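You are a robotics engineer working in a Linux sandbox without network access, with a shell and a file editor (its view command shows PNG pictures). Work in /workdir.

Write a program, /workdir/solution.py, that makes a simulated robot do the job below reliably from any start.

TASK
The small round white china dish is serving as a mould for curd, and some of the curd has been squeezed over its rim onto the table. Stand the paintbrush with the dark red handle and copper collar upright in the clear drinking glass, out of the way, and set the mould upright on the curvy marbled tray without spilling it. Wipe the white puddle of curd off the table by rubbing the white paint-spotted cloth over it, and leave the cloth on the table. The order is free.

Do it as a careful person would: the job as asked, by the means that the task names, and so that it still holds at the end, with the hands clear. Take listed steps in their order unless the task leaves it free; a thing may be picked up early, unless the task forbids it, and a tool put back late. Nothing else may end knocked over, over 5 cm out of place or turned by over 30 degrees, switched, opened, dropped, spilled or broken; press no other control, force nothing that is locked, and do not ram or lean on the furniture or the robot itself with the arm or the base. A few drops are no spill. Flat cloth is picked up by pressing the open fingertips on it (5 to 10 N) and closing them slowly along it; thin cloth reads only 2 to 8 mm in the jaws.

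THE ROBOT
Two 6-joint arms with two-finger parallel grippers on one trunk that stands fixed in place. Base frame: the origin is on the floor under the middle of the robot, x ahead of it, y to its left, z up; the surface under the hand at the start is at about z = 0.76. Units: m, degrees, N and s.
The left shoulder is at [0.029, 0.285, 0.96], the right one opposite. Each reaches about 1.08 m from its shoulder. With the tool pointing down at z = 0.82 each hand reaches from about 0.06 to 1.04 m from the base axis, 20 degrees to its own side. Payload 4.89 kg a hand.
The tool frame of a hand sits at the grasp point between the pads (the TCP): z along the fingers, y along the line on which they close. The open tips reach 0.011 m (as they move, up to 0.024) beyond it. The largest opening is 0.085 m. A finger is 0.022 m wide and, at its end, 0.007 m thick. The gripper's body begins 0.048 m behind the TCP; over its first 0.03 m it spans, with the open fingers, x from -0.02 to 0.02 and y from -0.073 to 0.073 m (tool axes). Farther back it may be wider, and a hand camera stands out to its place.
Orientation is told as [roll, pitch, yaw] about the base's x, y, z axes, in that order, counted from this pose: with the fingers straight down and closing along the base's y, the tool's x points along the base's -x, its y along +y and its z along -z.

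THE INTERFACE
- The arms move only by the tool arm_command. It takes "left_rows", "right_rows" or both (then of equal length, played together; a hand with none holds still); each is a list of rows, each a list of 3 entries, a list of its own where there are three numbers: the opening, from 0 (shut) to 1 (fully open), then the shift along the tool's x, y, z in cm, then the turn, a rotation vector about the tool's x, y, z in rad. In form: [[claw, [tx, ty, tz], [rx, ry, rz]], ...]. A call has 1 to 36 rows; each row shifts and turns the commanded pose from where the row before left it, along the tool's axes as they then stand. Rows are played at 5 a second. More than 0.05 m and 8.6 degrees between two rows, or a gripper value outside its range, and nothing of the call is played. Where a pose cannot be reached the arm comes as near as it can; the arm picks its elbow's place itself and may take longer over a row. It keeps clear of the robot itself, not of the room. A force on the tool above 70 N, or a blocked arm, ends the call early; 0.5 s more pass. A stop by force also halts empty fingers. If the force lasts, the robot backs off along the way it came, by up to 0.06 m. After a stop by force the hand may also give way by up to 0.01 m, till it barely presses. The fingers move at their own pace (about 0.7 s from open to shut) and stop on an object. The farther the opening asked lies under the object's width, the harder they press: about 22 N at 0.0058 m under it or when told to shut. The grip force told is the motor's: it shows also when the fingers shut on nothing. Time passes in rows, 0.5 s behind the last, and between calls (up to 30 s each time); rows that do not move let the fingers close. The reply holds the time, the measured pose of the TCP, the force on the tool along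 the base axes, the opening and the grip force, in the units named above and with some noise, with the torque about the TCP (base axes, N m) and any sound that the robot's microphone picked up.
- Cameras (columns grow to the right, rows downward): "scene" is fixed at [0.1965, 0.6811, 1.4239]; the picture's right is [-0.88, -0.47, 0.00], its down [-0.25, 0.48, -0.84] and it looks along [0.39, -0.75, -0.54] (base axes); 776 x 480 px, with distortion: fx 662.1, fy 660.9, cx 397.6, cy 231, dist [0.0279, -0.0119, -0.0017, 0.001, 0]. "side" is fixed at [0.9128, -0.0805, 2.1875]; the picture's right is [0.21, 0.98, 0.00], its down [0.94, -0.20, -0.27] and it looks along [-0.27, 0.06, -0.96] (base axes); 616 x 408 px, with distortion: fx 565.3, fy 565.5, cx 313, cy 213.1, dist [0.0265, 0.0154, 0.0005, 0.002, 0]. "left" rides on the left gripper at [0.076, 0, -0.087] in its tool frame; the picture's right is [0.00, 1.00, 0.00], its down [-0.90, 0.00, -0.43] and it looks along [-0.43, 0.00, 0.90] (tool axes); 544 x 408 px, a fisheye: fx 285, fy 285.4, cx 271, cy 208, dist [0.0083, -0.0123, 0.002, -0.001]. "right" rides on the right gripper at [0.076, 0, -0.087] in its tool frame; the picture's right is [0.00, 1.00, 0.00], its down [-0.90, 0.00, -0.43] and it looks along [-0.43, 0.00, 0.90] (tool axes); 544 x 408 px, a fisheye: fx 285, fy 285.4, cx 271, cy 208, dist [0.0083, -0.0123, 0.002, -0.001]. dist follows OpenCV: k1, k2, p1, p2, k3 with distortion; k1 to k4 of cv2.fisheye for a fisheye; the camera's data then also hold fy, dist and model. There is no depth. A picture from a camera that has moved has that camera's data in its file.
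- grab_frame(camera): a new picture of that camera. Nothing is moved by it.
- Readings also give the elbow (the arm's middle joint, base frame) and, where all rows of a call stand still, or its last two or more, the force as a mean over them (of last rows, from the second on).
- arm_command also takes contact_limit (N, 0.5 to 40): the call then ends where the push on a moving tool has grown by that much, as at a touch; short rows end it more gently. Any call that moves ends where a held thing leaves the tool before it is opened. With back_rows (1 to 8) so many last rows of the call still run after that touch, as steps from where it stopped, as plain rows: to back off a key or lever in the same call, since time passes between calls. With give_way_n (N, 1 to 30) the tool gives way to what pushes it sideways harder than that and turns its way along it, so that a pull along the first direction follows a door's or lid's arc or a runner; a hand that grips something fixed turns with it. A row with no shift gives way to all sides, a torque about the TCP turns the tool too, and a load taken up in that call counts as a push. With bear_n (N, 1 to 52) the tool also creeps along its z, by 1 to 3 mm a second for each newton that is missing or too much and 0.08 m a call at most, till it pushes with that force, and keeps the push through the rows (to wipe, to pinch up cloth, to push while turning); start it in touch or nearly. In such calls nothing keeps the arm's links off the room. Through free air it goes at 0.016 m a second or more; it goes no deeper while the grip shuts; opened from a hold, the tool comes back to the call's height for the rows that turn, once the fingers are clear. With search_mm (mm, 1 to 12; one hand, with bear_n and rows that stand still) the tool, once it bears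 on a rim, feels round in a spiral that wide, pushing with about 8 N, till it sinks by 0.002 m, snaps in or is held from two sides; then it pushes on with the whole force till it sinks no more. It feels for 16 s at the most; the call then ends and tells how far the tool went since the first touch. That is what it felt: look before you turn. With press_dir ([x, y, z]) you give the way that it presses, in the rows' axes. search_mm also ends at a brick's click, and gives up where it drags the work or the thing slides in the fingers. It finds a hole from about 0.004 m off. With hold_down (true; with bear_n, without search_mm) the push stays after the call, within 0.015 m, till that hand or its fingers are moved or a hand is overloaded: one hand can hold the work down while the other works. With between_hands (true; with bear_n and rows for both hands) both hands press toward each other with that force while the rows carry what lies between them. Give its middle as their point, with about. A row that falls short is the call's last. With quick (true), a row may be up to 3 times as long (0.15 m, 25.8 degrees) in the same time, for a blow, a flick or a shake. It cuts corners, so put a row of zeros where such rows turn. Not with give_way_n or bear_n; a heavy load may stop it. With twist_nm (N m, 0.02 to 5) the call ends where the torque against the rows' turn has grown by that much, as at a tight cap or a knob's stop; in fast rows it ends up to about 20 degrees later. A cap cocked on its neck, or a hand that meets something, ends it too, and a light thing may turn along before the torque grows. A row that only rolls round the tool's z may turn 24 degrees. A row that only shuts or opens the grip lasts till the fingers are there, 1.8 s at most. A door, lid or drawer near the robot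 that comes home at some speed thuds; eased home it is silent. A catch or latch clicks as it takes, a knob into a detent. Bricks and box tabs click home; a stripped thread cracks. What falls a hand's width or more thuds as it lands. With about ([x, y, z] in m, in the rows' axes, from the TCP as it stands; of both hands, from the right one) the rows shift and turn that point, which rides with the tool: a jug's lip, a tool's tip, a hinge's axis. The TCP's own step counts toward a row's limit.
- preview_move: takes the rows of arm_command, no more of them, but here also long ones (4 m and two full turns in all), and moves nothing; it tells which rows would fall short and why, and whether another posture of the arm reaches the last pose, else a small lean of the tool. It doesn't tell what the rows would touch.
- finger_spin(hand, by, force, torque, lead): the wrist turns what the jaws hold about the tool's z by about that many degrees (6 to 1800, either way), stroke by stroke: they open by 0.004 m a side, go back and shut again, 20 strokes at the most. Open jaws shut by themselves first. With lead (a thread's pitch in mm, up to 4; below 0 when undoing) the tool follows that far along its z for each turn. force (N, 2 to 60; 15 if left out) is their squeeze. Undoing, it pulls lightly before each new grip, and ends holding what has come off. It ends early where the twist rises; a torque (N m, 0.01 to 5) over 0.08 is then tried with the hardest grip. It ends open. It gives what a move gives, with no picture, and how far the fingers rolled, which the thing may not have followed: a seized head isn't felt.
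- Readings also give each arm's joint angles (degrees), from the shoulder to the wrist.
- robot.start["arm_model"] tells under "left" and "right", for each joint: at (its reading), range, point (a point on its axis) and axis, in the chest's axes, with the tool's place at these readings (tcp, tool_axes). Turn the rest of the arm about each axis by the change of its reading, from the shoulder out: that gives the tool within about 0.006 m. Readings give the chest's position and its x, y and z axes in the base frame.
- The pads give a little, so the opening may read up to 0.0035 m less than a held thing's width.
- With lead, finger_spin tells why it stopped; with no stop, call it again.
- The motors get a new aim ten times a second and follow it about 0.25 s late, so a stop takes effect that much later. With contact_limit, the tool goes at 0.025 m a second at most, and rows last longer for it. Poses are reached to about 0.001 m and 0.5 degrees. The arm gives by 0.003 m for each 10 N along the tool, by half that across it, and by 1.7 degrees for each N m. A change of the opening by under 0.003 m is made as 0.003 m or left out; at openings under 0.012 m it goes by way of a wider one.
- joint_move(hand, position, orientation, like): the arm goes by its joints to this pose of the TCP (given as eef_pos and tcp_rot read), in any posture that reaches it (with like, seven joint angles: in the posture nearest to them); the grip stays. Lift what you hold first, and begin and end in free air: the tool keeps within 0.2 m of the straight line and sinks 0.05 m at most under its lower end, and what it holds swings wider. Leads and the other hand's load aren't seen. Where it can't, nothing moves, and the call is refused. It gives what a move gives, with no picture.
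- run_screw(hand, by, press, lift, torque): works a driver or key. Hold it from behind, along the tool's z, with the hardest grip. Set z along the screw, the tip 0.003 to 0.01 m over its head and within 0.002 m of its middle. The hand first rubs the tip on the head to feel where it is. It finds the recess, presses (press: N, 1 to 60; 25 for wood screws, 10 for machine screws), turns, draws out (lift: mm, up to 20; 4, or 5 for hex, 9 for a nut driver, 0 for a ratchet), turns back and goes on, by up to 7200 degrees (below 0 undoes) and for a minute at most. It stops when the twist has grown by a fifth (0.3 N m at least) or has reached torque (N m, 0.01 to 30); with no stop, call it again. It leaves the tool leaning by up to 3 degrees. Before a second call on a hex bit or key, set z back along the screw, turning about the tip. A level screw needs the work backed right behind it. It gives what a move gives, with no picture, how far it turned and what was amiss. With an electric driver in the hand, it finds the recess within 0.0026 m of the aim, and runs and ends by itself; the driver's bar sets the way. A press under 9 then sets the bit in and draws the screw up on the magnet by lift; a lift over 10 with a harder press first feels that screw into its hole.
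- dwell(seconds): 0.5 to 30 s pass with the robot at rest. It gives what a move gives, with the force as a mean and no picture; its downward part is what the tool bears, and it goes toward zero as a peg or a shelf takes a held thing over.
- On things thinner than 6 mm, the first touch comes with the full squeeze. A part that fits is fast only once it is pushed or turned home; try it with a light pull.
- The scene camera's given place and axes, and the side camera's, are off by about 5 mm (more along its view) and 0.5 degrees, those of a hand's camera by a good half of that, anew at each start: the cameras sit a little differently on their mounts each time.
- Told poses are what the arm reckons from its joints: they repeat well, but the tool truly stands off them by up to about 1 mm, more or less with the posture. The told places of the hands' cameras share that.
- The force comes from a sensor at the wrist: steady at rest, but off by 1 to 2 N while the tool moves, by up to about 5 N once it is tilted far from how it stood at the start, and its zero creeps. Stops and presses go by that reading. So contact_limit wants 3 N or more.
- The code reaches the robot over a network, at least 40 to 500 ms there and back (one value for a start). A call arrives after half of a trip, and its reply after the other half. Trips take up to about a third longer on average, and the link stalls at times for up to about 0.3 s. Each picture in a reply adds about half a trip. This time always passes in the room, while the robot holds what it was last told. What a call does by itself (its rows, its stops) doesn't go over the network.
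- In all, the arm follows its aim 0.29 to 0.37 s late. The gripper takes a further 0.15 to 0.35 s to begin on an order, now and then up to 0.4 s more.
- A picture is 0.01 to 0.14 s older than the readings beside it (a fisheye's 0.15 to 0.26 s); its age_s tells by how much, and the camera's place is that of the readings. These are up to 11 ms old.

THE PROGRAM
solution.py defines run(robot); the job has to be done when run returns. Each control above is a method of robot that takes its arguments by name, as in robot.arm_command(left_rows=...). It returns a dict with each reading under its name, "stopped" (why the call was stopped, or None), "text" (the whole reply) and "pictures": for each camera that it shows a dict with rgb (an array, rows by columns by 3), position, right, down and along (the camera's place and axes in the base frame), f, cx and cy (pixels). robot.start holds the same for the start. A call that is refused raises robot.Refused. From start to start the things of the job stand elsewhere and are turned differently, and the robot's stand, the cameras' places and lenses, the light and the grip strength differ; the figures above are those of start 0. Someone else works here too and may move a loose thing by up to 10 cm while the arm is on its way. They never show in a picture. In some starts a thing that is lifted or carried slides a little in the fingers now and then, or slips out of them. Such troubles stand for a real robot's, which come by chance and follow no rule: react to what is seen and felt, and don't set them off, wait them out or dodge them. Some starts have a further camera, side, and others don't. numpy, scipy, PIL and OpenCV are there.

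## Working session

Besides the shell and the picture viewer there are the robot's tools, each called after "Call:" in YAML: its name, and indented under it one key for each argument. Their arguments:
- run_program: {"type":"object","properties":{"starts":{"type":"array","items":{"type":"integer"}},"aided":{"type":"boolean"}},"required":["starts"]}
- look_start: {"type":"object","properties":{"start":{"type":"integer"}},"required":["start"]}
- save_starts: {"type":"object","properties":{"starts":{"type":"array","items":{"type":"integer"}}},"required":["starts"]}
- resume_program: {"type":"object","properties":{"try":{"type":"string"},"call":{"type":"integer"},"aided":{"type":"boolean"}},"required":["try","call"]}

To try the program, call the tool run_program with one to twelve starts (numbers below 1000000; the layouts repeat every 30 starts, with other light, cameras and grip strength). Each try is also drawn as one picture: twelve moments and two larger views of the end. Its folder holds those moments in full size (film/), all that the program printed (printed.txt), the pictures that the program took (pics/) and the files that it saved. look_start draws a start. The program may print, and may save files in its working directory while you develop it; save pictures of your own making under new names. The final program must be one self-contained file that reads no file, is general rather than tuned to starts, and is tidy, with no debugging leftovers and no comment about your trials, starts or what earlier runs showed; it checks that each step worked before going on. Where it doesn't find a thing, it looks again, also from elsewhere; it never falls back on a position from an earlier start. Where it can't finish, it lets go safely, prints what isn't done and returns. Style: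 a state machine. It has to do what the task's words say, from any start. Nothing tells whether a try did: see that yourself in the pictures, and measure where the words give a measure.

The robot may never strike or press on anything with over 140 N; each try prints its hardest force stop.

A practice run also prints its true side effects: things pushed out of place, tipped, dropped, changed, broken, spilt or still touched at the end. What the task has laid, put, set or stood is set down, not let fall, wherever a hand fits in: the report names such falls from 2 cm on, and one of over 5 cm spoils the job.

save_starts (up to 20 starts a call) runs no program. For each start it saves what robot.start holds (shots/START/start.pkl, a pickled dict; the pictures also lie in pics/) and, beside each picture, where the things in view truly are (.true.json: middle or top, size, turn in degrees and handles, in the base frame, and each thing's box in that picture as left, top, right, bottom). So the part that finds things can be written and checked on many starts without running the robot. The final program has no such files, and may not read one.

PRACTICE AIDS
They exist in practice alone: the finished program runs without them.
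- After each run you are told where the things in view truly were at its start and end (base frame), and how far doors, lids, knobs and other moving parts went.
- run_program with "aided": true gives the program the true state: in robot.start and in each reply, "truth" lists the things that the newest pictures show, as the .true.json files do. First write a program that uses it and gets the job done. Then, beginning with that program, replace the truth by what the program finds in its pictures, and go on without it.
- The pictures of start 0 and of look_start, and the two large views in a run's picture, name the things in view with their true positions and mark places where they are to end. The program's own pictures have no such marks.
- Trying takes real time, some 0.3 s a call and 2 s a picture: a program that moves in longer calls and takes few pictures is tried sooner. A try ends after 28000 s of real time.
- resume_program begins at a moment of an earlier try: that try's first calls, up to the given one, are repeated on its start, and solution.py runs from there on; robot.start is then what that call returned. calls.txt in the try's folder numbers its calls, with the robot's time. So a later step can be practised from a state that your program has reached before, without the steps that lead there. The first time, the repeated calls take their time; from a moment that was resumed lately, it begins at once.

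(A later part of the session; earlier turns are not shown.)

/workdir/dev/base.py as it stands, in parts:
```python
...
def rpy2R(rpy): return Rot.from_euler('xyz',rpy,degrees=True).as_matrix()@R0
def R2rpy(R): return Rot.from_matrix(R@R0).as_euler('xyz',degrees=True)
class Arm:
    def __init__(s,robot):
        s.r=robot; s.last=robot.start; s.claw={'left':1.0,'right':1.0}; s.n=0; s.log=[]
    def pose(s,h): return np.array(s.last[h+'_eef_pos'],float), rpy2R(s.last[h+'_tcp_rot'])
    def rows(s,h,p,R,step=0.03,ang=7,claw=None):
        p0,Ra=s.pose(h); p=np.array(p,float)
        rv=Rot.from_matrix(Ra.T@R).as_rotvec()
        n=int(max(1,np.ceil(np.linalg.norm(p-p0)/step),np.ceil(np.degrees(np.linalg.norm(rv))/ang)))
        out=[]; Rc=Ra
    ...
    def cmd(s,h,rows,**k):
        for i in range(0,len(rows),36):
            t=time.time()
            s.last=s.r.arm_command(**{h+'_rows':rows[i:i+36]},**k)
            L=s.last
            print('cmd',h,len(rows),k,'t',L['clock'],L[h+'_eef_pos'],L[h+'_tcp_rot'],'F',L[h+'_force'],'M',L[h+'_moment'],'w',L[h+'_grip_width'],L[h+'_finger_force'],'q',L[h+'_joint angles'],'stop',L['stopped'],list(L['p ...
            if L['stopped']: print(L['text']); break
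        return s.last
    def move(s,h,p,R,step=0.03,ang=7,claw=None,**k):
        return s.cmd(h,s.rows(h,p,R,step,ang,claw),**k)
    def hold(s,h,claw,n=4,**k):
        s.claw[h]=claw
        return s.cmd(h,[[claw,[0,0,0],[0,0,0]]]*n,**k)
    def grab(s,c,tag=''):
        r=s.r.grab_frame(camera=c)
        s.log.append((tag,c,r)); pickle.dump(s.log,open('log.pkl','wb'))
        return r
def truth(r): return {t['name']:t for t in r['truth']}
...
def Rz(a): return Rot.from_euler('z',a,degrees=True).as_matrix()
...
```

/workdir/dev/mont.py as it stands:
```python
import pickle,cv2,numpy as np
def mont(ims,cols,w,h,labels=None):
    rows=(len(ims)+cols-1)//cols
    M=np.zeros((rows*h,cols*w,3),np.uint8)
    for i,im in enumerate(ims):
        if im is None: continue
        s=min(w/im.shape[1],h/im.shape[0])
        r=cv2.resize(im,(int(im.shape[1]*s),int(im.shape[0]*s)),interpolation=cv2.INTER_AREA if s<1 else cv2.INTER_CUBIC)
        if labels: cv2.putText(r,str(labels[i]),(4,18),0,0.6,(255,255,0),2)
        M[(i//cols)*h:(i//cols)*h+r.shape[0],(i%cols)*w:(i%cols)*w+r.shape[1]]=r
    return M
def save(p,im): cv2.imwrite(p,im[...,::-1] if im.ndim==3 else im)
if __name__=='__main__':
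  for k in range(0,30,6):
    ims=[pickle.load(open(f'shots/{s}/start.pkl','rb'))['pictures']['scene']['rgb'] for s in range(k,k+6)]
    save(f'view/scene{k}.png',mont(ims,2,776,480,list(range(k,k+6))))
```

Call:
run_program:
  starts: [1,2,3,4]
  aided: true

```text
start 1: the program ran to its end; ended at 90 s after 20 calls; force stops 0; side effects: none; picture: runs/005_start1/film.png
truly, at the start (base frame, m): dark red round brush middle [0.796, 0.212, 0.782], turned -2.0 degrees; water glass middle [0.835, 0.055, 0.806], turned 111.0 degrees; china mixing dish middle [0.563, -0.237, 0.773], turned -85.0 degrees; marbled tray middle [0.851, 0.216, 0.77], turned -90.0 degrees; blotting cloth middle [0.638, 0.013, 0.763], its own corners [[0.546, 0.092, 0.763], [0.559, -0.075, 0.763], [0.725, -0.064, 0.766], [0.713, 0.103, 0.763]], 100% lying open; white table top [0.775, 0.4, 0.76], turned -90.0 degrees; lamp black paint pan middle [0.587, 0.312, 0.766], turned -101.0 degrees; violet paint pan middle [0.625, 0.305, 0.766], turned -101.0 degrees; brush tuft middle [0.829, -0.217, 0.915], turned to 0.6 degrees (shut 0.0, open 75.0); blue grey paint pan middle [0.594, 0.35, 0.766], turned -101.0 degrees; rose paint pan middle [0.632, 0.343, 0.766], turned -101.0 degrees; burnt sienna paint pan middle [0.601, 0.388, 0.766], turned -101.0 degrees; scarlet paint pan middle [0.64, 0.381, 0.766], turned -101.0 degrees; folding palette middle [0.624, 0.403, 0.766], turned -101.0 degrees; sap green paint pan middle [0.608, 0.426, 0.766], turned -101.0 degrees; orange paint pan middle [0.647, 0.419, 0.766], turned -101.0 degrees
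truly, at the end (base frame, m): dark red round brush middle [0.812, 0.063, 0.842], turned -117.0 degrees; water glass middle [0.835, 0.055, 0.806], turned 111.0 degrees; china mixing dish middle [0.563, -0.237, 0.773], turned -85.0 degrees; marbled tray middle [0.851, 0.216, 0.77], turned -90.0 degrees; blotting cloth middle [0.638, 0.013, 0.763], its own corners [[0.546, 0.092, 0.763], [0.559, -0.075, 0.763], [0.725, -0.064, 0.766], [0.713, 0.103, 0.763]], 100% lying open; white table top [0.775, 0.4, 0.76], turned -90.0 degrees; brush tuft middle [0.756, 0.08, 0.916], turned to 0.0 degrees (shut 0.0, open 75.0); pink peony candle middle [0.89, 0.208, 0.793], turned -70.0 degrees; violet paint pan middle [0.625, 0.305, 0.766], turned -101.0 degrees; black round brush middle [0.805, 0.344, 0.774], turned -57.0 degrees; lamp black paint pan middle [0.587, 0.312, 0.766], turned -101.0 degrees; rose paint pan middle [0.632, 0.343, 0.766], turned -101.0 degrees; brush tuft middle [0.829, -0.217, 0.915], turned to 0.6 degrees (shut 0.0, open 75.0); blue grey paint pan middle [0.594, 0.35, 0.766], turned -101.0 degrees; palette lid middle [0.713, 0.386, 0.762], turned to 180.0 degrees (shut 0.0, open 180.0); scarlet paint pan middle [0.64, 0.381, 0.766], turned -101.0 degrees
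truly, parts that move: brush tuft turns from 0 (shut) to 75 (open) degrees: 0.6 at the start, 0.6 to 0.6 on the way, 0.6 at the end; pad cover turns from 0 (shut) to 184 (open) degrees: -0 at the start, -0 to -0 on the way, -0 at the end; palette lid turns from 0 (shut) to 180 (open) degrees: 180 at the start, 180 to 180 on the way, 180 at the end; brush tuft turns from 0 (shut) to 75 (open) degrees: 0 at the start, 0 to 0 on the way, 0 at the end; brush tuft turns from 0 (shut) to 75 (open) degrees: 0.6 at the start, 0.6 to 0.6 on the way, 0.6 at the end
ight_tcp_rot: [0.1, 0.0, 0.0]
right_force: [0.0, 0.0, 0.6]
right_moment: [0.0, 0.0, -0.01]
right_grip_width: 0.0851
right_finger_force: 0.1
right_joint angles: [10.8, 1.8, 0.0, 98.3, 100.1, 89.9, 10.8]
right_elbow: [0.0719, -0.4109, 1.3849]
left joints allow a turn about the tool's z of: [170.0, -170.0]
chest position: [-0.0001, -0.0001, 0.9599]
chest axes: [[1.0, 0.0, 0.0], [0.0, 1.0, 0.0], [0.0, 0.0, 1.0]]
stopped in row 6 (left hand): the force on the tool changed by as much as was asked; the commanded pose now lies on the row's line, as far along as the tool got
   TRUE dark red round brush {'centre': [0.803, 0.064, 0.858], 'size': [0.008, 0.008, 0.177], 'yaw': -107.0, 'tilt': 14, 'foot_top_z': [0.771, 0.945]}
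   TRUE water glass {'centre': [0.835, 0.055, 0.806], 'size': [0.08, 0.078, 0.092], 'yaw': 111.0, 'tilt': 0, 'foot_top_z': [0.76, 0.852]}
cmd left 1 {} t 23.3 [0.7861, 0.07, 0.8899] [-0.5, -59.6, -16.4] F [-1.2, -0.6, 2.0] M [0.1, 0.15, 0.08] w 0.0135 0.1 q [15.9, 47.2, 0.0, 98.1, 204.9, 89.1, -0.2] stop None []
   TRUE dark red round brush {'centre': [0.812, 0.062, 0.843], 'size': [0.008, 0.008, 0.177], 'yaw': -117.0, 'tilt': 38, 'foot_top_z': [0.77, 0.915]}
cmd left 1 {} t 24.5 [0.7862, 0.0699, 0.89] [-0.5, -59.6, -16.4] F [-1.2, -0.2, 2.1] M [0.07, 0.16, 0.04] w 0.0215 0.0 q [15.9, 47.2, 0.0, 98.1, 204.9, 89.1, -0.2] stop None []
   TRUE dark red round brush {'centre': [0.812, 0.062, 0.843], 'size': [0.008, 0.008, 0.177], 'yaw': -117.0, 'tilt': 38, 'foot_top_z': [0.77, 0.915]}
cmd left 1 {} t 25.8 [0.7861, 0.0699, 0.89] [-0.5, -59.6, -16.4] F [-1.2, -0.7, 1.9] M [0.1, 0.14, 0.09] w 0.0389 0.0 q [15.9, 47.2, 0.0, 98.1, 204.9, 89.1, -0.2] stop None []
   TRUE dark red round brush {'centre': [0.812, 0.062, 0.843], 'size': [0.008, 0.008, 0.177], 'yaw': -117.0, 'tilt': 39, 'foot_top_z': [0.77, 0.915]}
cmd left 6 {} t 27.7 [0.721, 0.0901, 0.9304] [-0.5, -59.6, -16.4] F [-0.3, 0.0, 1.3] M [0.04, 0.12, -0.04] w 0.0389 0.1 q [15.7, 37.3, 0.0, 110.5, 207.4, 89.0, -0.3] stop None []
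   TRUE dark red round brush {'centre': [0.812, 0.063, 0.842], 'size': [0.008, 0.008, 0.177], 'yaw': -117.0, 'tilt': 39, 'foot_top_z': [0.77, 0.915]}
   TRUE water glass {'centre': [0.835, 0.055, 0.806], 'size': [0.08, 0.078, 0.092], 'yaw': 111.0, 'tilt': 0, 'foot_top_z': [0.76, 0.852]}
RES 0.01 39 [0.812, 0.063, 0.842] [0.77, 0.915]
RES 0.01 39 [0.812, 0.063, 0.842] [0.77, 0.915]
RES 0.01 39 [0.812, 0.063, 0.842] [0.77, 0.915]
RES 0.01 39 [0.812, 0.063, 0.842] [0.77, 0.915]

start 2: the program ran to its end; ended at 91 s after 20 calls; force stops 0; side effects: none; picture: runs/005_start2/film.png
truly, at the start (base frame, m): dark red round brush middle [0.796, 0.162, 0.782], turned -2.0 degrees; water glass middle [0.927, -0.046, 0.806], turned 163.0 degrees; china mixing dish middle [0.403, -0.229, 0.773], turned 67.0 degrees; marbled tray middle [0.851, 0.166, 0.77], turned -90.0 degrees; blotting cloth middle [0.638, -0.037, 0.763], its own corners [[0.546, 0.042, 0.763], [0.558, -0.125, 0.763], [0.725, -0.114, 0.766], [0.713, 0.052, 0.763]], 100% lying open; white table top [0.775, 0.35, 0.76], turned -90.0 degrees; lamp black paint pan middle [0.587, 0.262, 0.766], turned -101.0 degrees; violet paint pan middle [0.625, 0.255, 0.766], turned -101.0 degrees; blue grey paint pan middle [0.594, 0.3, 0.766], turned -101.0 degrees; rose paint pan middle [0.632, 0.293, 0.766], turned -101.0 degrees; burnt sienna paint pan middle [0.601, 0.338, 0.766], turned -101.0 degrees; scarlet paint pan middle [0.64, 0.331, 0.766], turned -101.0 degrees; folding palette middle [0.624, 0.353, 0.766], turned -101.0 degrees; sap green paint pan middle [0.608, 0.376, 0.766], turned -101.0 degrees; orange paint pan middle [0.647, 0.368, 0.766], turned -101.0 degrees; palette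 lid middle [0.713, 0.336, 0.762], turned to 180.0 degrees (shut 0.0, open 180.0)
truly, at the end (base frame, m): dark red round brush middle [0.903, -0.04, 0.843], turned -134.0 degrees; water glass middle [0.927, -0.046, 0.806], turned 163.0 degrees; china mixing dish middle [0.403, -0.229, 0.773], turned 67.0 degrees; marbled tray middle [0.851, 0.166, 0.77], turned -90.0 degrees; blotting cloth middle [0.638, -0.037, 0.763], its own corners [[0.546, 0.042, 0.763], [0.558, -0.125, 0.763], [0.725, -0.114, 0.766], [0.713, 0.052, 0.763]], 100% lying open; white table top [0.775, 0.35, 0.76], turned -90.0 degrees; brush tuft middle [0.848, -0.019, 0.917], turned to 0.1 degrees (shut 0.0, open 75.0); pink peony candle middle [0.89, 0.158, 0.793], turned -70.0 degrees; brush tuft middle [0.829, -0.267, 0.915], turned to 0.6 degrees (shut 0.0, open 75.0); sepia ink cap middle [1.04, -0.09, 0.812], turned -90.0 degrees; indigo ink cap middle [1.01, -0.17, 0.812], turned -90.0 degrees; sepia ink bottle middle [1.04, -0.09, 0.787], turned -90.0 degrees; indigo ink bottle middle [1.01, -0.17, 0.787], turned -90.0 degrees; fine detail brush middle [0.9, -0.284, 0.837], turned -41.0 degrees; long-haired rigger brush middle [0.876, -0.293, 0.837], turned 95.0 degrees; brush pot middle [0.89, -0.295, 0.812], turned -90.0 degrees
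truly, parts that move: palette lid turns from 0 (shut) to 180 (open) degrees: 180 at the start, 180 to 180 on the way, 180 at the end; pad cover turns from 0 (shut) to 184 (open) degrees: -0 at the start, -0 to -0 on the way, -0 at the end; brush tuft turns from 0 (shut) to 75 (open) degrees: 0 at the start, 0 to 0.6 on the way, 0.6 at the end; brush tuft turns from 0 (shut) to 75 (open) degrees: 0.1 at the start, 0.1 to 0.1 on the way, 0.1 at the end; brush tuft turns from 0 (shut) to 75 (open) degrees: 0.6 at the start, 0.6 to 0.6 on the way, 0.6 at the end
p_rot: [0.0, 0.0, 0.0]
right_force: [-0.5, 0.4, 0.1]
right_moment: [-0.08, -0.05, 0.01]
right_grip_width: 0.085
right_finger_force: 0.1
right_joint angles: [2.6, 2.9, 0.0, 89.3, 92.2, 90.0, 2.6]
right_elbow: [0.0811, -0.412, 1.384]
left joints allow a turn about the tool's z of: [170.0, -170.0]
chest position: [-0.0, 0.0001, 0.9599]
chest axes: [[1.0, 0.0, 0.0], [0.0, 1.0, 0.0], [0.0, 0.0, 1.0]]
stopped in row 7 (left hand): the force on the tool changed by as much as was asked; the commanded pose now lies on the row's line, as far along as the tool got
   TRUE dark red round brush {'centre': [0.897, -0.035, 0.859], 'size': [0.008, 0.008, 0.177], 'yaw': -110.0, 'tilt': 11, 'foot_top_z': [0.772, 0.947]}
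   TRUE water glass {'centre': [0.927, -0.046, 0.806], 'size': [0.08, 0.078, 0.092], 'yaw': 163.0, 'tilt': 0, 'foot_top_z': [0.76, 0.852]}
cmd left 1 {} t 23.6 [0.8819, -0.0285, 0.8911] [0.1, -55.5, -21.3] F [0.1, -2.1, 2.4] M [0.29, 0.3, 0.27] w 0.0137 0.1 q [20.2, 58.0, 0.0, 69.8, 183.3, 89.2, -0.6] stop None []
   TRUE dark red round brush {'centre': [0.906, -0.041, 0.845], 'size': [0.008, 0.008, 0.177], 'yaw': -137.0, 'tilt': 36, 'foot_top_z': [0.77, 0.919]}
cmd left 1 {} t 25.0 [0.8819, -0.0285, 0.8911] [0.1, -55.5, -21.3] F [0.0, -1.9, 2.0] M [0.25, 0.25, 0.26] w 0.0215 0.0 q [20.2, 58.0, 0.0, 69.8, 183.3, 89.2, -0.6] stop None []
   TRUE dark red round brush {'centre': [0.905, -0.041, 0.845], 'size': [0.008, 0.008, 0.177], 'yaw': -137.0, 'tilt': 36, 'foot_top_z': [0.77, 0.919]}
cmd left 1 {} t 26.1 [0.8819, -0.0285, 0.8911] [0.1, -55.5, -21.3] F [0.0, -1.7, 1.9] M [0.23, 0.24, 0.22] w 0.0386 0.1 q [20.2, 58.0, 0.0, 69.8, 183.3, 89.2, -0.6] stop None []
   TRUE dark red round brush {'centre': [0.905, -0.041, 0.845], 'size': [0.008, 0.008, 0.177], 'yaw': -137.0, 'tilt': 36, 'foot_top_z': [0.77, 0.919]}
cmd left 6 {} t 28.1 [0.8206, -0.0048, 0.9359] [0.1, -55.6, -21.3] F [0.0, -1.9, 1.6] M [0.23, 0.21, 0.24] w 0.0386 0.1 q [20.1, 47.0, 0.0, 84.5, 187.1, 89.1, -0.7] stop None []
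   TRUE dark red round brush {'centre': [0.903, -0.04, 0.843], 'size': [0.008, 0.008, 0.177], 'yaw': -134.0, 'tilt': 38, 'foot_top_z': [0.77, 0.915]}
   TRUE water glass {'centre': [0.927, -0.046, 0.806], 'size': [0.08, 0.078, 0.092], 'yaw': 163.0, 'tilt': 0, 'foot_top_z': [0.76, 0.852]}
RES 0.016 38 [0.903, -0.04, 0.843] [0.77, 0.915]
RES 0.016 38 [0.903, -0.04, 0.843] [0.77, 0.915]
RES 0.016 38 [0.903, -0.04, 0.843] [0.77, 0.915]
RES 0.016 38 [0.903, -0.04, 0.843] [0.77, 0.915]

start 3: the program ran to its end; ended at 92 s after 20 calls; force stops 0; side effects: none; picture: runs/005_start3/film.png
truly, at the start (base frame, m): dark red round brush middle [0.796, 0.162, 0.782], turned -2.0 degrees; water glass middle [0.862, -0.171, 0.806], turned -146.0 degrees; china mixing dish middle [0.382, -0.231, 0.773], turned 173.0 degrees; marbled tray middle [0.851, 0.166, 0.77], turned -90.0 degrees; blotting cloth middle [0.638, -0.037, 0.763], its own corners [[0.546, 0.042, 0.763], [0.558, -0.125, 0.763], [0.725, -0.114, 0.766], [0.713, 0.052, 0.763]], 100% lying open; white table top [0.775, 0.35, 0.76], turned -90.0 degrees; blue grey paint pan middle [0.594, 0.3, 0.766], turned -101.0 degrees; rose paint pan middle [0.632, 0.293, 0.766], turned -101.0 degrees; lamp black paint pan middle [0.587, 0.262, 0.766], turned -101.0 degrees; violet paint pan middle [0.625, 0.255, 0.766], turned -101.0 degrees; burnt sienna paint pan middle [0.601, 0.338, 0.766], turned -101.0 degrees; scarlet paint pan middle [0.64, 0.331, 0.766], turned -101.0 degrees; folding palette middle [0.624, 0.353, 0.766], turned -101.0 degrees; sap green paint pan middle [0.608, 0.376, 0.766], turned -101.0 degrees; orange paint pan middle [0.647, 0.368, 0.766], turned -101.0 degrees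; palette lid middle [0.713, 0.336, 0.762], turned to 180.0 degrees (shut 0.0, open 180.0)
truly, at the end (base frame, m): dark red round brush middle [0.833, -0.154, 0.86], turned -120.0 degrees; water glass middle [0.862, -0.171, 0.806], turned -146.0 degrees; china mixing dish middle [0.382, -0.231, 0.773], turned 173.0 degrees; marbled tray middle [0.851, 0.166, 0.77], turned -90.0 degrees; blotting cloth middle [0.638, -0.037, 0.763], its own corners [[0.546, 0.042, 0.763], [0.558, -0.125, 0.763], [0.725, -0.114, 0.766], [0.713, 0.052, 0.763]], 100% lying open; white table top [0.775, 0.35, 0.76], turned -90.0 degrees; brush tuft middle [0.822, -0.148, 0.954], turned to -0.0 degrees (shut 0.0, open 75.0); long-haired rigger brush middle [0.876, -0.293, 0.837], turned 95.0 degrees; fine detail brush middle [0.9, -0.284, 0.837], turned -41.0 degrees; fat wash brush middle [0.892, -0.309, 0.84], turned -153.0 degrees; brush pot middle [0.89, -0.295, 0.812], turned -90.0 degrees; brush tuft middle [0.882, -0.36, 0.919], turned to 0.0 degrees (shut 0.0, open 75.0); indigo ink cap middle [1.01, -0.17, 0.812], turned -90.0 degrees; indigo ink bottle middle [1.01, -0.17, 0.787], turned -90.0 degrees; sepia ink cap middle [1.04, -0.09, 0.812], turned -90.0 degrees; sepia ink bottle middle [1.04, -0.09, 0.787], turned -90.0 degrees
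truly, parts that move: palette lid turns from 0 (shut) to 180 (open) degrees: 180 at the start, 180 to 180 on the way, 180 at the end; pad cover turns from 0 (shut) to 184 (open) degrees: -0 at the start, -0 to -0 on the way, -0 at the end; brush tuft turns from 0 (shut) to 75 (open) degrees: 0 at the start, 0 to 0 on the way, 0 at the end; water mister trigger turns from 0 (shut) to 20 (open) degrees: -0 at the start, -0 to -0 on the way, -0 at the end; brush tuft turns from 0 (shut) to 75 (open) degrees: 0.6 at the start, 0.6 to 0.6 on the way, 0.6 at the end; brush tuft turns from 0 (shut) to 75 (open) degrees: 0 at the start, 0 to 0 on the way, 0 at the end; brush tuft turns from 0 (shut) to 75 (open) degrees: -0 at the start, -0 to -0 on the way, -0 at the end
0.0, 0.0, 0.0]
right_force: [-1.2, 0.4, -0.4]
right_moment: [-0.06, -0.18, 0.01]
right_grip_width: 0.0852
right_finger_force: 0.0
right_joint angles: [5.1, -4.3, 0.0, 100.9, 96.5, 90.0, 5.1]
right_elbow: [0.0269, -0.4158, 1.3839]
left joints allow a turn about the tool's z of: [170.0, -170.0]
chest position: [0.0, -0.0001, 0.96]
chest axes: [[1.0, 0.0, 0.0], [0.0, 1.0, 0.0], [0.0, 0.0, 1.0]]
stopped in row 6 (left hand): the force on the tool changed by as much as was asked; the commanded pose now lies on the row's line, as far along as the tool got
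   TRUE dark red round brush {'centre': [0.833, -0.155, 0.86], 'size': [0.008, 0.008, 0.177], 'yaw': -120.0, 'tilt': 7, 'foot_top_z': [0.772, 0.949]}
   TRUE water glass {'centre': [0.862, -0.171, 0.806], 'size': [0.08, 0.078, 0.092], 'yaw': -146.0, 'tilt': 0, 'foot_top_z': [0.76, 0.852]}
cmd left 1 {} t 24.3 [0.8224, -0.148, 0.8939] [-0.6, -51.3, -29.5] F [-1.3, -2.3, 0.3] M [0.22, -0.14, 0.21] w 0.0136 0.1 q [28.2, 58.3, 0.0, 65.1, 174.6, 88.4, -0.8] stop None []
   TRUE dark red round brush {'centre': [0.833, -0.154, 0.86], 'size': [0.008, 0.008, 0.177], 'yaw': -120.0, 'tilt': 7, 'foot_top_z': [0.772, 0.949]}
cmd left 1 {} t 25.7 [0.8224, -0.148, 0.8939] [-0.6, -51.3, -29.5] F [-1.1, -2.1, 0.2] M [0.19, -0.13, 0.19] w 0.0216 0.0 q [28.2, 58.3, 0.0, 65.1, 174.6, 88.4, -0.8] stop None []
   TRUE dark red round brush {'centre': [0.833, -0.154, 0.86], 'size': [0.008, 0.008, 0.177], 'yaw': -120.0, 'tilt': 7, 'foot_top_z': [0.772, 0.949]}
cmd left 1 {} t 27.1 [0.8224, -0.148, 0.8939] [-0.6, -51.3, -29.5] F [-1.2, -2.0, 0.8] M [0.21, -0.07, 0.17] w 0.0388 0.0 q [28.2, 58.3, 0.0, 65.1, 174.6, 88.4, -0.8] stop None []
   TRUE dark red round brush {'centre': [0.833, -0.154, 0.86], 'size': [0.008, 0.008, 0.177], 'yaw': -120.0, 'tilt': 7, 'foot_top_z': [0.772, 0.949]}
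cmd left 6 {} t 29.1 [0.7684, -0.117, 0.9432] [0.4, -51.1, -30.3] F [-1.2, -1.5, 0.1] M [0.1, -0.15, 0.13] w 0.0388 0.0 q [28.2, 47.1, 0.0, 79.3, 177.5, 88.8, -1.3] stop None []
   TRUE dark red round brush {'centre': [0.833, -0.154, 0.86], 'size': [0.008, 0.008, 0.177], 'yaw': -120.0, 'tilt': 7, 'foot_top_z': [0.772, 0.949]}
   TRUE water glass {'centre': [0.862, -0.171, 0.806], 'size': [0.08, 0.078, 0.092], 'yaw': -146.0, 'tilt': 0, 'foot_top_z': [0.76, 0.852]}
RES 0.022 7 [0.833, -0.154, 0.86] [0.772, 0.949]
RES 0.022 7 [0.833, -0.154, 0.86] [0.772, 0.949]
RES 0.022 7 [0.833, -0.154, 0.86] [0.772, 0.949]
RES 0.022 7 [0.833, -0.154, 0.86] [0.772, 0.949]

start 4: the program ran to its end; ended at 93 s after 20 calls; force stops 0; side effects: none; picture: runs/005_start4/film.png
truly, at the start (base frame, m): dark red round brush middle [0.846, 0.162, 0.782], turned -2.0 degrees; water glass middle [0.994, -0.054, 0.806], turned 2.0 degrees; china mixing dish middle [0.648, -0.314, 0.773], turned -157.0 degrees; marbled tray middle [0.901, 0.166, 0.77], turned -90.0 degrees; blotting cloth middle [0.688, -0.037, 0.763], its own corners [[0.596, 0.042, 0.763], [0.608, -0.125, 0.763], [0.775, -0.114, 0.766], [0.763, 0.052, 0.763]], 100% lying open; white table top [0.825, 0.35, 0.76], turned -90.0 degrees; lamp black paint pan middle [0.637, 0.262, 0.766], turned -101.0 degrees; violet paint pan middle [0.675, 0.255, 0.766], turned -101.0 degrees; blue grey paint pan middle [0.644, 0.3, 0.766], turned -101.0 degrees; rose paint pan middle [0.682, 0.293, 0.766], turned -101.0 degrees; burnt sienna paint pan middle [0.651, 0.338, 0.766], turned -101.0 degrees; scarlet paint pan middle [0.69, 0.331, 0.766], turned -101.0 degrees; folding palette middle [0.674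, 0.353, 0.766], turned -101.0 degrees; sap green paint pan middle [0.658, 0.376, 0.766], turned -101.0 degrees; orange paint pan middle [0.697, 0.368, 0.766], turned -101.0 degrees
truly, at the end (base frame, m): dark red round brush middle [0.972, -0.044, 0.842], turned -123.0 degrees; water glass middle [0.994, -0.054, 0.806], turned 2.0 degrees; china mixing dish middle [0.648, -0.314, 0.773], turned -157.0 degrees; marbled tray middle [0.901, 0.166, 0.77], turned -90.0 degrees; blotting cloth middle [0.688, -0.037, 0.763], its own corners [[0.596, 0.042, 0.763], [0.608, -0.125, 0.763], [0.775, -0.114, 0.766], [0.763, 0.052, 0.763]], 100% lying open; white table top [0.825, 0.35, 0.76], turned -90.0 degrees; brush tuft middle [0.918, -0.019, 0.916], turned to 0.0 degrees (shut 0.0, open 75.0); pink peony candle middle [0.94, 0.158, 0.793], turned -70.0 degrees; sepia ink cap middle [1.09, -0.09, 0.812], turned -90.0 degrees; brush tuft middle [0.879, -0.267, 0.915], turned to 0.6 degrees (shut 0.0, open 75.0); indigo ink cap middle [1.06, -0.17, 0.812], turned -90.0 degrees; sepia ink bottle middle [1.09, -0.09, 0.787], turned -90.0 degrees; indigo ink bottle middle [1.06, -0.17, 0.787], turned -90.0 degrees; fine detail brush middle [0.95, -0.284, 0.837], turned -41.0 degrees; long-haired rigger brush middle [0.926, -0.293, 0.837], turned 95.0 degrees; fat wash brush middle [0.942, -0.309, 0.84], turned -153.0 degrees
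truly, parts that move: pad cover turns from 0 (shut) to 184 (open) degrees: -0 at the start, -0 to -0 on the way, -0 at the end; palette lid turns from 0 (shut) to 180 (open) degrees: 180 at the start, 180 to 180 on the way, 180 at the end; water mister trigger turns from 0 (shut) to 20 (open) degrees: -0 at the start, -0 to -0 on the way, -0 at the end; brush tuft turns from 0 (shut) to 75 (open) degrees: 0.6 at the start, 0.6 to 0.6 on the way, 0.6 at the end; brush tuft turns from 0 (shut) to 75 (open) degrees: 0 at the start, 0 to 0 on the way, 0 at the end; brush tuft turns from 0 (shut) to 75 (open) degrees: 0.6 at the start, 0.6 to 0.6 on the way, 0.6 at the end
.1]
right_force: [-0.1, -0.3, -0.3]
right_moment: [0.02, -0.02, 0.01]
right_grip_width: 0.0851
right_finger_force: 0.2
right_joint angles: [9.6, -0.2, 0.0, 92.0, 91.9, 89.9, 9.7]
right_elbow: [0.057, -0.4129, 1.3849]
left joints allow a turn about the tool's z of: [170.0, -170.0]
chest position: [0.0001, -0.0001, 0.9597]
chest axes: [[1.0, 0.0, 0.0], [0.0, 1.0, 0.0], [0.0, 0.0, 1.0]]
stopped in row 7 (left hand): the force on the tool changed by as much as was asked; the commanded pose now lies on the row's line, as far along as the tool got
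   TRUE dark red round brush {'centre': [0.965, -0.043, 0.861], 'size': [0.008, 0.008, 0.177], 'yaw': -115.0, 'tilt': 3, 'foot_top_z': [0.772, 0.949]}
   TRUE water glass {'centre': [0.994, -0.054, 0.806], 'size': [0.08, 0.078, 0.092], 'yaw': 2.0, 'tilt': 0, 'foot_top_z': [0.76, 0.852]}
cmd left 1 {} t 24.5 [0.9532, -0.0394, 0.8955] [-0.5, -47.7, -19.6] F [0.6, 0.3, -0.9] M [-0.09, 0.04, -0.03] w 0.0136 0.0 q [19.4, 65.6, 0.0, 47.1, 160.3, 89.3, -0.1] stop None []
   TRUE dark red round brush {'centre': [0.963, -0.041, 0.854], 'size': [0.008, 0.008, 0.177], 'yaw': -113.0, 'tilt': 24, 'foot_top_z': [0.771, 0.937]}
cmd left 1 {} t 26.0 [0.9532, -0.0394, 0.8956] [-0.5, -47.7, -19.6] F [0.8, 0.3, -0.9] M [-0.1, 0.05, -0.02] w 0.0216 0.1 q [19.4, 65.6, 0.0, 47.1, 160.3, 89.3, -0.1] stop None []
   TRUE dark red round brush {'centre': [0.963, -0.041, 0.854], 'size': [0.008, 0.008, 0.177], 'yaw': -113.0, 'tilt': 24, 'foot_top_z': [0.771, 0.937]}
cmd left 1 {} t 27.4 [0.9532, -0.0394, 0.8956] [-0.5, -47.7, -19.6] F [0.7, 0.1, -0.8] M [-0.07, 0.05, 0.0] w 0.0389 0.1 q [19.4, 65.6, 0.0, 47.1, 160.3, 89.3, -0.1] stop None []
   TRUE dark red round brush {'centre': [0.963, -0.041, 0.854], 'size': [0.008, 0.008, 0.177], 'yaw': -113.0, 'tilt': 24, 'foot_top_z': [0.771, 0.937]}
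cmd left 6 {} t 29.5 [0.8978, -0.0182, 0.9483] [0.4, -48.1, -20.7] F [1.1, 0.0, -1.1] M [-0.08, 0.06, -0.03] w 0.0389 0.2 q [19.3, 53.2, 0.0, 64.0, 165.2, 89.4, -0.9] stop None []
   TRUE dark red round brush {'centre': [0.972, -0.044, 0.842], 'size': [0.008, 0.008, 0.177], 'yaw': -123.0, 'tilt': 39, 'foot_top_z': [0.77, 0.914]}
   TRUE water glass {'centre': [0.994, -0.054, 0.806], 'size': [0.08, 0.078, 0.092], 'yaw': 2.0, 'tilt': 0, 'foot_top_z': [0.76, 0.852]}
RES 0.027 39 [0.972, -0.044, 0.842] [0.77, 0.914]
RES 0.027 39 [0.972, -0.044, 0.842] [0.77, 0.914]
RES 0.027 39 [0.972, -0.044, 0.842] [0.77, 0.914]
RES 0.027 39 [0.972, -0.044, 0.842] [0.77, 0.914]
```

```bash
cd /workdir; sed -i "s/            print('cmd'/            if s.verbose: print('cmd'/; s/if L\['stopped'\]: print(L\['text'\]); break/if L['stopped']: break/; s/^class Arm:/class Arm:\n    verbose=False/" dev/base.py; cat dev/base.py > solution.py; cat >> solution.py <<'E'
B='dark red round brush'; G='water glass'; D='china mixing dish'; C='blotting cloth'; TR='marbled tray'
def brush(r):
    c=np.array(truth(r)[B]['centre'])
    ts=[np.array(t['centre']) for t in r['truth'] if t['name']=='brush tuft']
    t=min(ts,key=lambda t:abs(np.linalg.norm(t-c)-0.094))
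    u=(t-c)/np.linalg.norm(t-c); return c,u
def align(a,b):
    v=np.cross(a,b); n=np.linalg.norm(v)
    return Rot.from_rotvec(v/n*np.arctan2(n,a@b)).as_matrix() if n>1e-9 else np.eye(3)
def run(robot):
    A=Arm(robot); T=truth(robot.start); h='left'
    g=np.array(T[G]['centre']); b=np.array(T[B]['centre'])
    u=np.array([np.sin(np.radians(2)),np.cos(np.radians(2)),0]); Z=np.array([0,0,1.])
    R=rpy2R([0,45,88]); s=0.03
    tcp=b+u*s-R[:,2]*0.014
    A.move(h,tcp+[0,0,0.12],R,claw=0.4)
    A.move(h,tcp+[0,0,0.02],R)
    A.move(h,tcp,R,step=0.005,contact_limit=5)
    A.hold(h,0.0,1)
    A.move(h,tcp+[0,0,0.03],R,step=0.01)
    A.move(h,tcp+[-0.05,0,0.20],R)
    az0=np.degrees(np.arctan2(g[1]-0.29,g[0]-0.06))
    A.move(h,[g[0],g[1],1.0],rpy2R([0,-45,az0]))
    A.move(h,[g[0],g[1],0.92],rpy2R([0,-45,az0]))
    out=[]
    for k,(rf,daz,side,lean,back) in enumerate([(0.024,0,1,3,0.001),(0.024,6,1,3,0.001),(0.024,12,1,3,0.001),(0.024,18,1,3,0.001),
          (0.020,0,1,3,0.001),(0.020,12,1,3,0.001),(0.015,0,1,3,0.001),(0.015,12,1,3,0.001),(0.0,0,1,3,0.001),
          (0.024,0,0,3,0.001),(0.024,6,0,3,0.001),(0.024,12,0,3,0.001),(0.024,18,0,3,0.001),(0.020,0,0,6,0.001),(0.020,12,0,6,0.001)]):
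        az=az0+daz
        a=Rz(az)[:,1] if side else -Rz(az)[:,0]
        Rs=rpy2R([0,-45,az])
        c,u=brush(A.grab(h)); p,R=A.pose(h)
        ut=R.T@u; ft=R.T@(c-u*0.0885-p)
        ax=a*np.sin(np.radians(lean))+Z*np.cos(np.radians(lean))
        R2=align(Rs@ut,ax)@Rs
        end=np.array([g[0],g[1],0.772])+a*rf-R2@ft
        A.move(h,end+[0,0,0.02]-a*0.01,R2,step=0.015)
        A.move(h,end+[0,0,0.005],R2,step=0.005)
        r=A.move(h,end-[0,0,0.006],R2,step=0.001,contact_limit=3)
        z1=r['left_eef_pos'][2]
        r=A.cmd(h,[[0,(R2.T@Z*back*100).tolist(),[0,0,0]]]+[[0,[0,0,0],[0,0,0]]]*2)
        def st(r):
            t=truth(r)[B]; c,u=brush(r); f=c-u*0.0885-g
            return (t['tilt'],round(float(f@a)*1000),round(float(f@np.cross(Z,a))*1000),t['foot_top_z'][0])
        log=[round((z1-end[2])*1000,1),round((r['left_eef_pos'][2]-z1)*1000,1),st(r)]
        for cl in (0.145,0.19,0.24,0.30,0.36,0.44): log.append(st(A.hold(h,cl,1))[0])
        p,_=A.pose(h)
        A.move(h,p-R2[:,2]*0.06,R2,step=0.015); robot.dwell(seconds=5)
        r=A.grab(h); log.append(st(r))
        print(rf,daz,side,lean,log)
        c,u=brush(r)
        Rg=align(Z,u)@Rs
        if Rg[2,2]>-0.4: Rg=align(Rs@np.array([-np.cos(1.15),0,-np.sin(1.15)]),u)@Rs
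        tcp=c+u*(s+(0.02 if u[2]<0.9 else 0))-Rg[:,2]*0.012
        A.move(h,tcp-Rg[:,2]*0.06,Rg,claw=0.4)
        A.move(h,tcp,Rg,step=0.01,contact_limit=4)
        r=A.hold(h,0,1)
        if r['left_grip_width']<0.003: print('lost'); return
        A.move(h,tcp+u*0.012,Rg,step=0.004)
        A.log=[]
E
```

```text
(no output)
```

Call:
run_program:
  starts: [28]
  aided: true

```text
start 28: the program ran to its end; ended at 81 s after 43 calls; force stops 0; side effects: none; picture: runs/006_start28/film.png
truly, at the start (base frame, m): dark red round brush middle [0.746, 0.162, 0.782], turned -2.0 degrees; water glass middle [0.736, -0.1, 0.806], turned 89.0 degrees; china mixing dish middle [0.391, -0.338, 0.773], turned -154.0 degrees; marbled tray middle [0.801, 0.166, 0.77], turned -90.0 degrees; blotting cloth middle [0.588, -0.037, 0.763], its own corners [[0.496, 0.042, 0.763], [0.508, -0.125, 0.763], [0.675, -0.114, 0.766], [0.663, 0.052, 0.763]], 100% lying open; white table top [0.725, 0.35, 0.76], turned -90.0 degrees; brush tuft middle [0.832, -0.36, 0.919], turned to 0.0 degrees (shut 0.0, open 75.0); long-haired rigger brush middle [0.826, -0.293, 0.837], turned 95.0 degrees; fat wash brush middle [0.842, -0.309, 0.84], turned -153.0 degrees; lamp black paint pan middle [0.537, 0.262, 0.766], turned -101.0 degrees; fine detail brush middle [0.85, -0.284, 0.837], turned -41.0 degrees; violet paint pan middle [0.575, 0.255, 0.766], turned -101.0 degrees; blue grey paint pan middle [0.544, 0.3, 0.766], turned -101.0 degrees; rose paint pan middle [0.582, 0.293, 0.766], turned -101.0 degrees; burnt sienna paint pan middle [0.551, 0.338, 0.766], turned -101.0 degrees; scarlet paint pan middle [0.59, 0.331, 0.766], turned -101.0 degrees
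truly, at the end (base frame, m): dark red round brush middle [0.766, -0.119, 0.843], turned -153.0 degrees; water glass middle [0.744, -0.108, 0.806], turned 80.0 degrees; china mixing dish middle [0.391, -0.338, 0.773], turned -154.0 degrees; marbled tray middle [0.801, 0.166, 0.77], turned -90.0 degrees; blotting cloth middle [0.588, -0.037, 0.763], its own corners [[0.496, 0.042, 0.763], [0.508, -0.125, 0.763], [0.675, -0.114, 0.766], [0.663, 0.052, 0.763]], 100% lying open; white table top [0.725, 0.35, 0.76], turned -90.0 degrees; long-haired rigger brush middle [0.826, -0.293, 0.837], turned 95.0 degrees; fine detail brush middle [0.85, -0.284, 0.837], turned -41.0 degrees; fat wash brush middle [0.842, -0.309, 0.84], turned -153.0 degrees; brush pot middle [0.84, -0.295, 0.812], turned -90.0 degrees; brush tuft middle [0.832, -0.36, 0.919], turned to 0.0 degrees (shut 0.0, open 75.0); indigo ink cap middle [0.96, -0.17, 0.812], turned -90.0 degrees; indigo ink bottle middle [0.96, -0.17, 0.787], turned -90.0 degrees; sepia ink cap middle [0.99, -0.09, 0.812], turned -90.0 degrees; sepia ink bottle middle [0.99, -0.09, 0.787], turned -90.0 degrees; pink peony candle middle [0.84, 0.158, 0.793], turned -70.0 degrees
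truly, parts that move: brush tuft turns from 0 (shut) to 75 (open) degrees: 0 at the start, -0.3 to 0.6 on the way, 0 at the end; pad cover turns from 0 (shut) to 184 (open) degrees: -0 at the start, -0 to -0 on the way, -0 at the end; palette lid turns from 0 (shut) to 180 (open) degrees: 180 at the start, 180 to 180 on the way, 180 at the end; brush tuft turns from 0 (shut) to 75 (open) degrees: 0.6 at the start, 0.6 to 0.6 on the way, 0.6 at the end; brush tuft turns from 0 (shut) to 75 (open) degrees: 0 at the start, 0 to 0 on the way, 0 at the end; brush tuft turns from 0 (shut) to 75 (open) degrees: 0.2 at the start, 0.2 to 0.2 on the way, 0.2 at the end; brush tuft turns from 0 (shut) to 75 (open) degrees: 0.2 at the start, 0.2 to 0.2 on the way, 0.2 at the end; brush tuft turns from 0 (shut) to 75 (open) degrees: 0.2 at the start, 0.2 to 0.2 on the way, 0.2 at the end
0.024 0 1 3 [np.float64(91.2), 0.8, (52, 76, 51, 0.877), 39, 39, 39, 39, 39, 39, (39, -31, -48, 0.77)]
0.024 6 1 3 [np.float64(0.1), 1.0, (3, 24, -1, 0.773), 38, 39, 39, 39, 39, 39, (39, 60, 18, 0.77)]
lost
```

```bash
cd /workdir; head -24 runs/006_start28/calls.txt | cut -c1-160; ls runs/006_start28/pics | grep png; python3 - <<'E'
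import sys,glob; sys.path.insert(0,'dev')
from mont import *
fs=sorted(glob.glob('runs/006_start28/pics/*_left.png'))[1:]
save('view/a.png',mont([cv2.imread(f)[...,::-1] for f in fs],4,408,306,[f[-12:-9] for f in fs]))
E
```

```text
1 3.5 s arm_command
2 5.1 s arm_command
3 6.8 s arm_command
4 8.2 s arm_command
5 9.8 s arm_command
6 11.7 s arm_command
7 16.5 s arm_command
8 18.0 s arm_command
9 18.1 s grab_frame
10 21.5 s arm_command
11 23.6 s arm_command
12 27.7 s arm_command
13 29.1 s arm_command
14 30.8 s arm_command
15 32.4 s arm_command
16 33.6 s arm_command
17 34.9 s arm_command
18 36.3 s arm_command
19 37.7 s arm_command
20 39.7 s arm_command
21 45.3 s dwell
22 45.4 s grab_frame
23 47.6 s arm_command
24 50.9 s arm_command
000_left.png
000_right.png
000_scene.png
000_side.png
012_left.png
029_left.png
035_left.png
052_left.png
```

View /workdir/view/a.png

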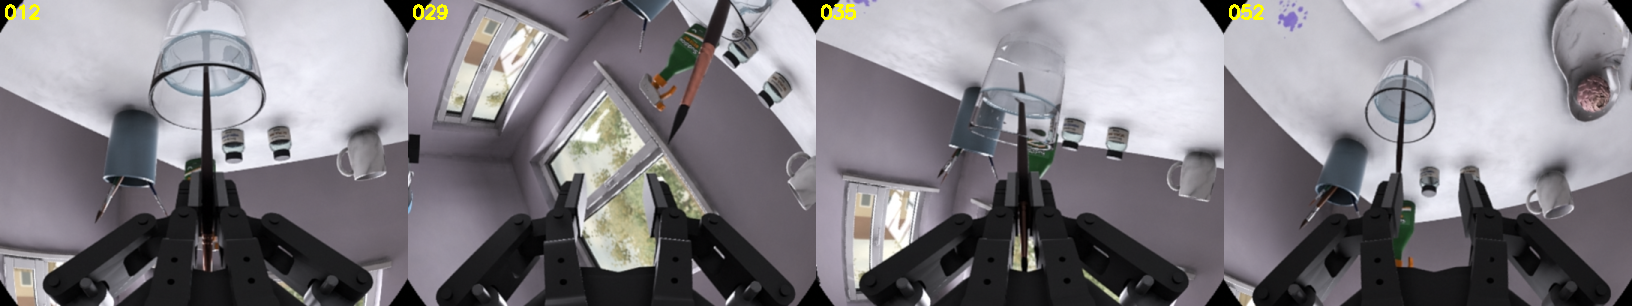

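```bash
cd /workdir; cat dev/base.py > solution.py; cat >> solution.py <<'E'
B='dark red round brush'; G='water glass'; D='china mixing dish'; C='blotting cloth'; TR='marbled tray'
Z=np.array([0,0,1.])
def brush(r,a):
    t=truth(r)[B]; c=np.array(t['centre']); tl=np.radians(t['tilt'])
    for x in r['truth']:
        if x['name']=='brush tuft' and abs(np.linalg.norm(np.array(x['centre'])-c)-0.094)<0.003:
            u=np.array(x['centre'])-c; u/=np.linalg.norm(u)
            if abs(np.arccos(u[2])-tl)<0.05: return c,u
    return c,a*np.sin(tl)+Z*np.cos(tl)
def align(a,b):
    v=np.cross(a,b); n=np.linalg.norm(v)
    return Rot.from_rotvec(v/n*np.arctan2(n,a@b)).as_matrix() if n>1e-9 else np.eye(3)
def run(robot):
    A=Arm(robot); T=truth(robot.start); h='left'
    g=np.array(T[G]['centre']); b=np.array(T[B]['centre'])
    u=np.array([np.sin(np.radians(2)),np.cos(np.radians(2)),0])
    R=rpy2R([0,45,88]); s=0.03
    tcp=b+u*s-R[:,2]*0.014
    A.move(h,tcp+[0,0,0.12],R,claw=0.4)
    A.move(h,tcp+[0,0,0.02],R)
    A.move(h,tcp,R,step=0.005,contact_limit=5)
    A.hold(h,0.0,1); p,R=A.pose(h)
    ut=R.T@u; ft=R.T@(b-u*0.0885-p)
    A.move(h,tcp+[0,0,0.03],R,step=0.01)
    A.move(h,tcp+[-0.05,0,0.20],R)
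    az0=np.degrees(np.arctan2(g[1]-0.29,g[0]-0.06))
    A.move(h,[g[0],g[1],1.0],rpy2R([0,-45,az0]))
    A.move(h,[g[0],g[1],0.92],rpy2R([0,-45,az0])); A.grab(h)
    for k,(rf,rim,daz,back) in enumerate([(0.024,0.031,0,0.0005),(0.024,0.031,6,0.0005),(0.024,0.031,12,0.0005),(0.024,0.031,18,0.0005),
          (0.021,0.031,0,0.0005),(0.021,0.031,12,0.0005),(0.027,0.031,0,0.0005),(0.027,0.031,12,0.0005),
          (0.024,0.028,0,0.0005),(0.024,0.028,12,0.0005),(0.017,0.031,12,0.0005),(0.024,0.031,0,0),(0.024,0.031,12,0),(0.024,0.034,12,0.0005)]):
        az=az0+daz
        a=-Rz(az)[:,0]
        Rs=rpy2R([0,-45,az])
        lean=np.arctan((rim-rf)/0.08)
        ax=a*np.sin(lean)+Z*np.cos(lean)
        R2=align(Rs@ut,ax)@Rs
        end=np.array([g[0],g[1],0.772])+a*rf-R2@ft
        A.move(h,end+[0,0,0.015]-a*0.012,R2,step=0.01,ang=4)
        A.move(h,end+[0,0,0.005],R2,step=0.004)
        r=A.move(h,end-[0,0,0.006],R2,step=0.001,contact_limit=3)
        z1=r['left_eef_pos'][2]
        if back: r=A.cmd(h,[[0,(R2.T@Z*back*100).tolist(),[0,0,0]]]+[[0,[0,0,0],[0,0,0]]]*2)
        def st(r):
            t=truth(r)[B]; c,u=brush(r,a); f=c-u*0.0885-np.array(truth(r)[G]['centre'])
            return (t['tilt'],round(float(f@a)*1000),round(float(f@np.cross(Z,a))*1000),t['foot_top_z'][0])
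        log=[round(float(z1-end[2])*1000,1),st(r)]
        for cl in (0.145,0.25,0.44): log.append(st(A.hold(h,cl,1))[0])
        p,_=A.pose(h)
        A.move(h,p-R2[:,2]*0.06,R2,step=0.015); robot.dwell(seconds=3)
        r=A.grab(h); log.append(st(r))
        print(rf,rim,daz,back,log)
        c,u=brush(r,a); g=np.array(truth(r)[G]['centre'])
        if u@a<0.0 and u[2]<0.9: print('fell away'); return
        Rg=align(Z,u)@Rs
        if Rg[2,2]>-0.35: Rg=align(Rs@np.array([-np.cos(1.1),0,-np.sin(1.1)]),u)@Rs
        tcp=c+u*(s+(0.015 if u[2]<0.9 else 0))-Rg[:,2]*0.012
        A.move(h,tcp-Rg[:,2]*0.06,Rg,claw=0.4)
        A.move(h,tcp,Rg,step=0.01,contact_limit=4)
        r=A.hold(h,0,1)
        if r['left_grip_width']<0.003: print('lost'); return
        p,R=A.pose(h); ut=R.T@u; ft=R.T@(c-u*0.0885-p); ut[1]=0; ft[1]=0
        A.move(h,tcp+u*0.012,Rg,step=0.004)
        A.log=[]
E
```

```text
(no output)
```

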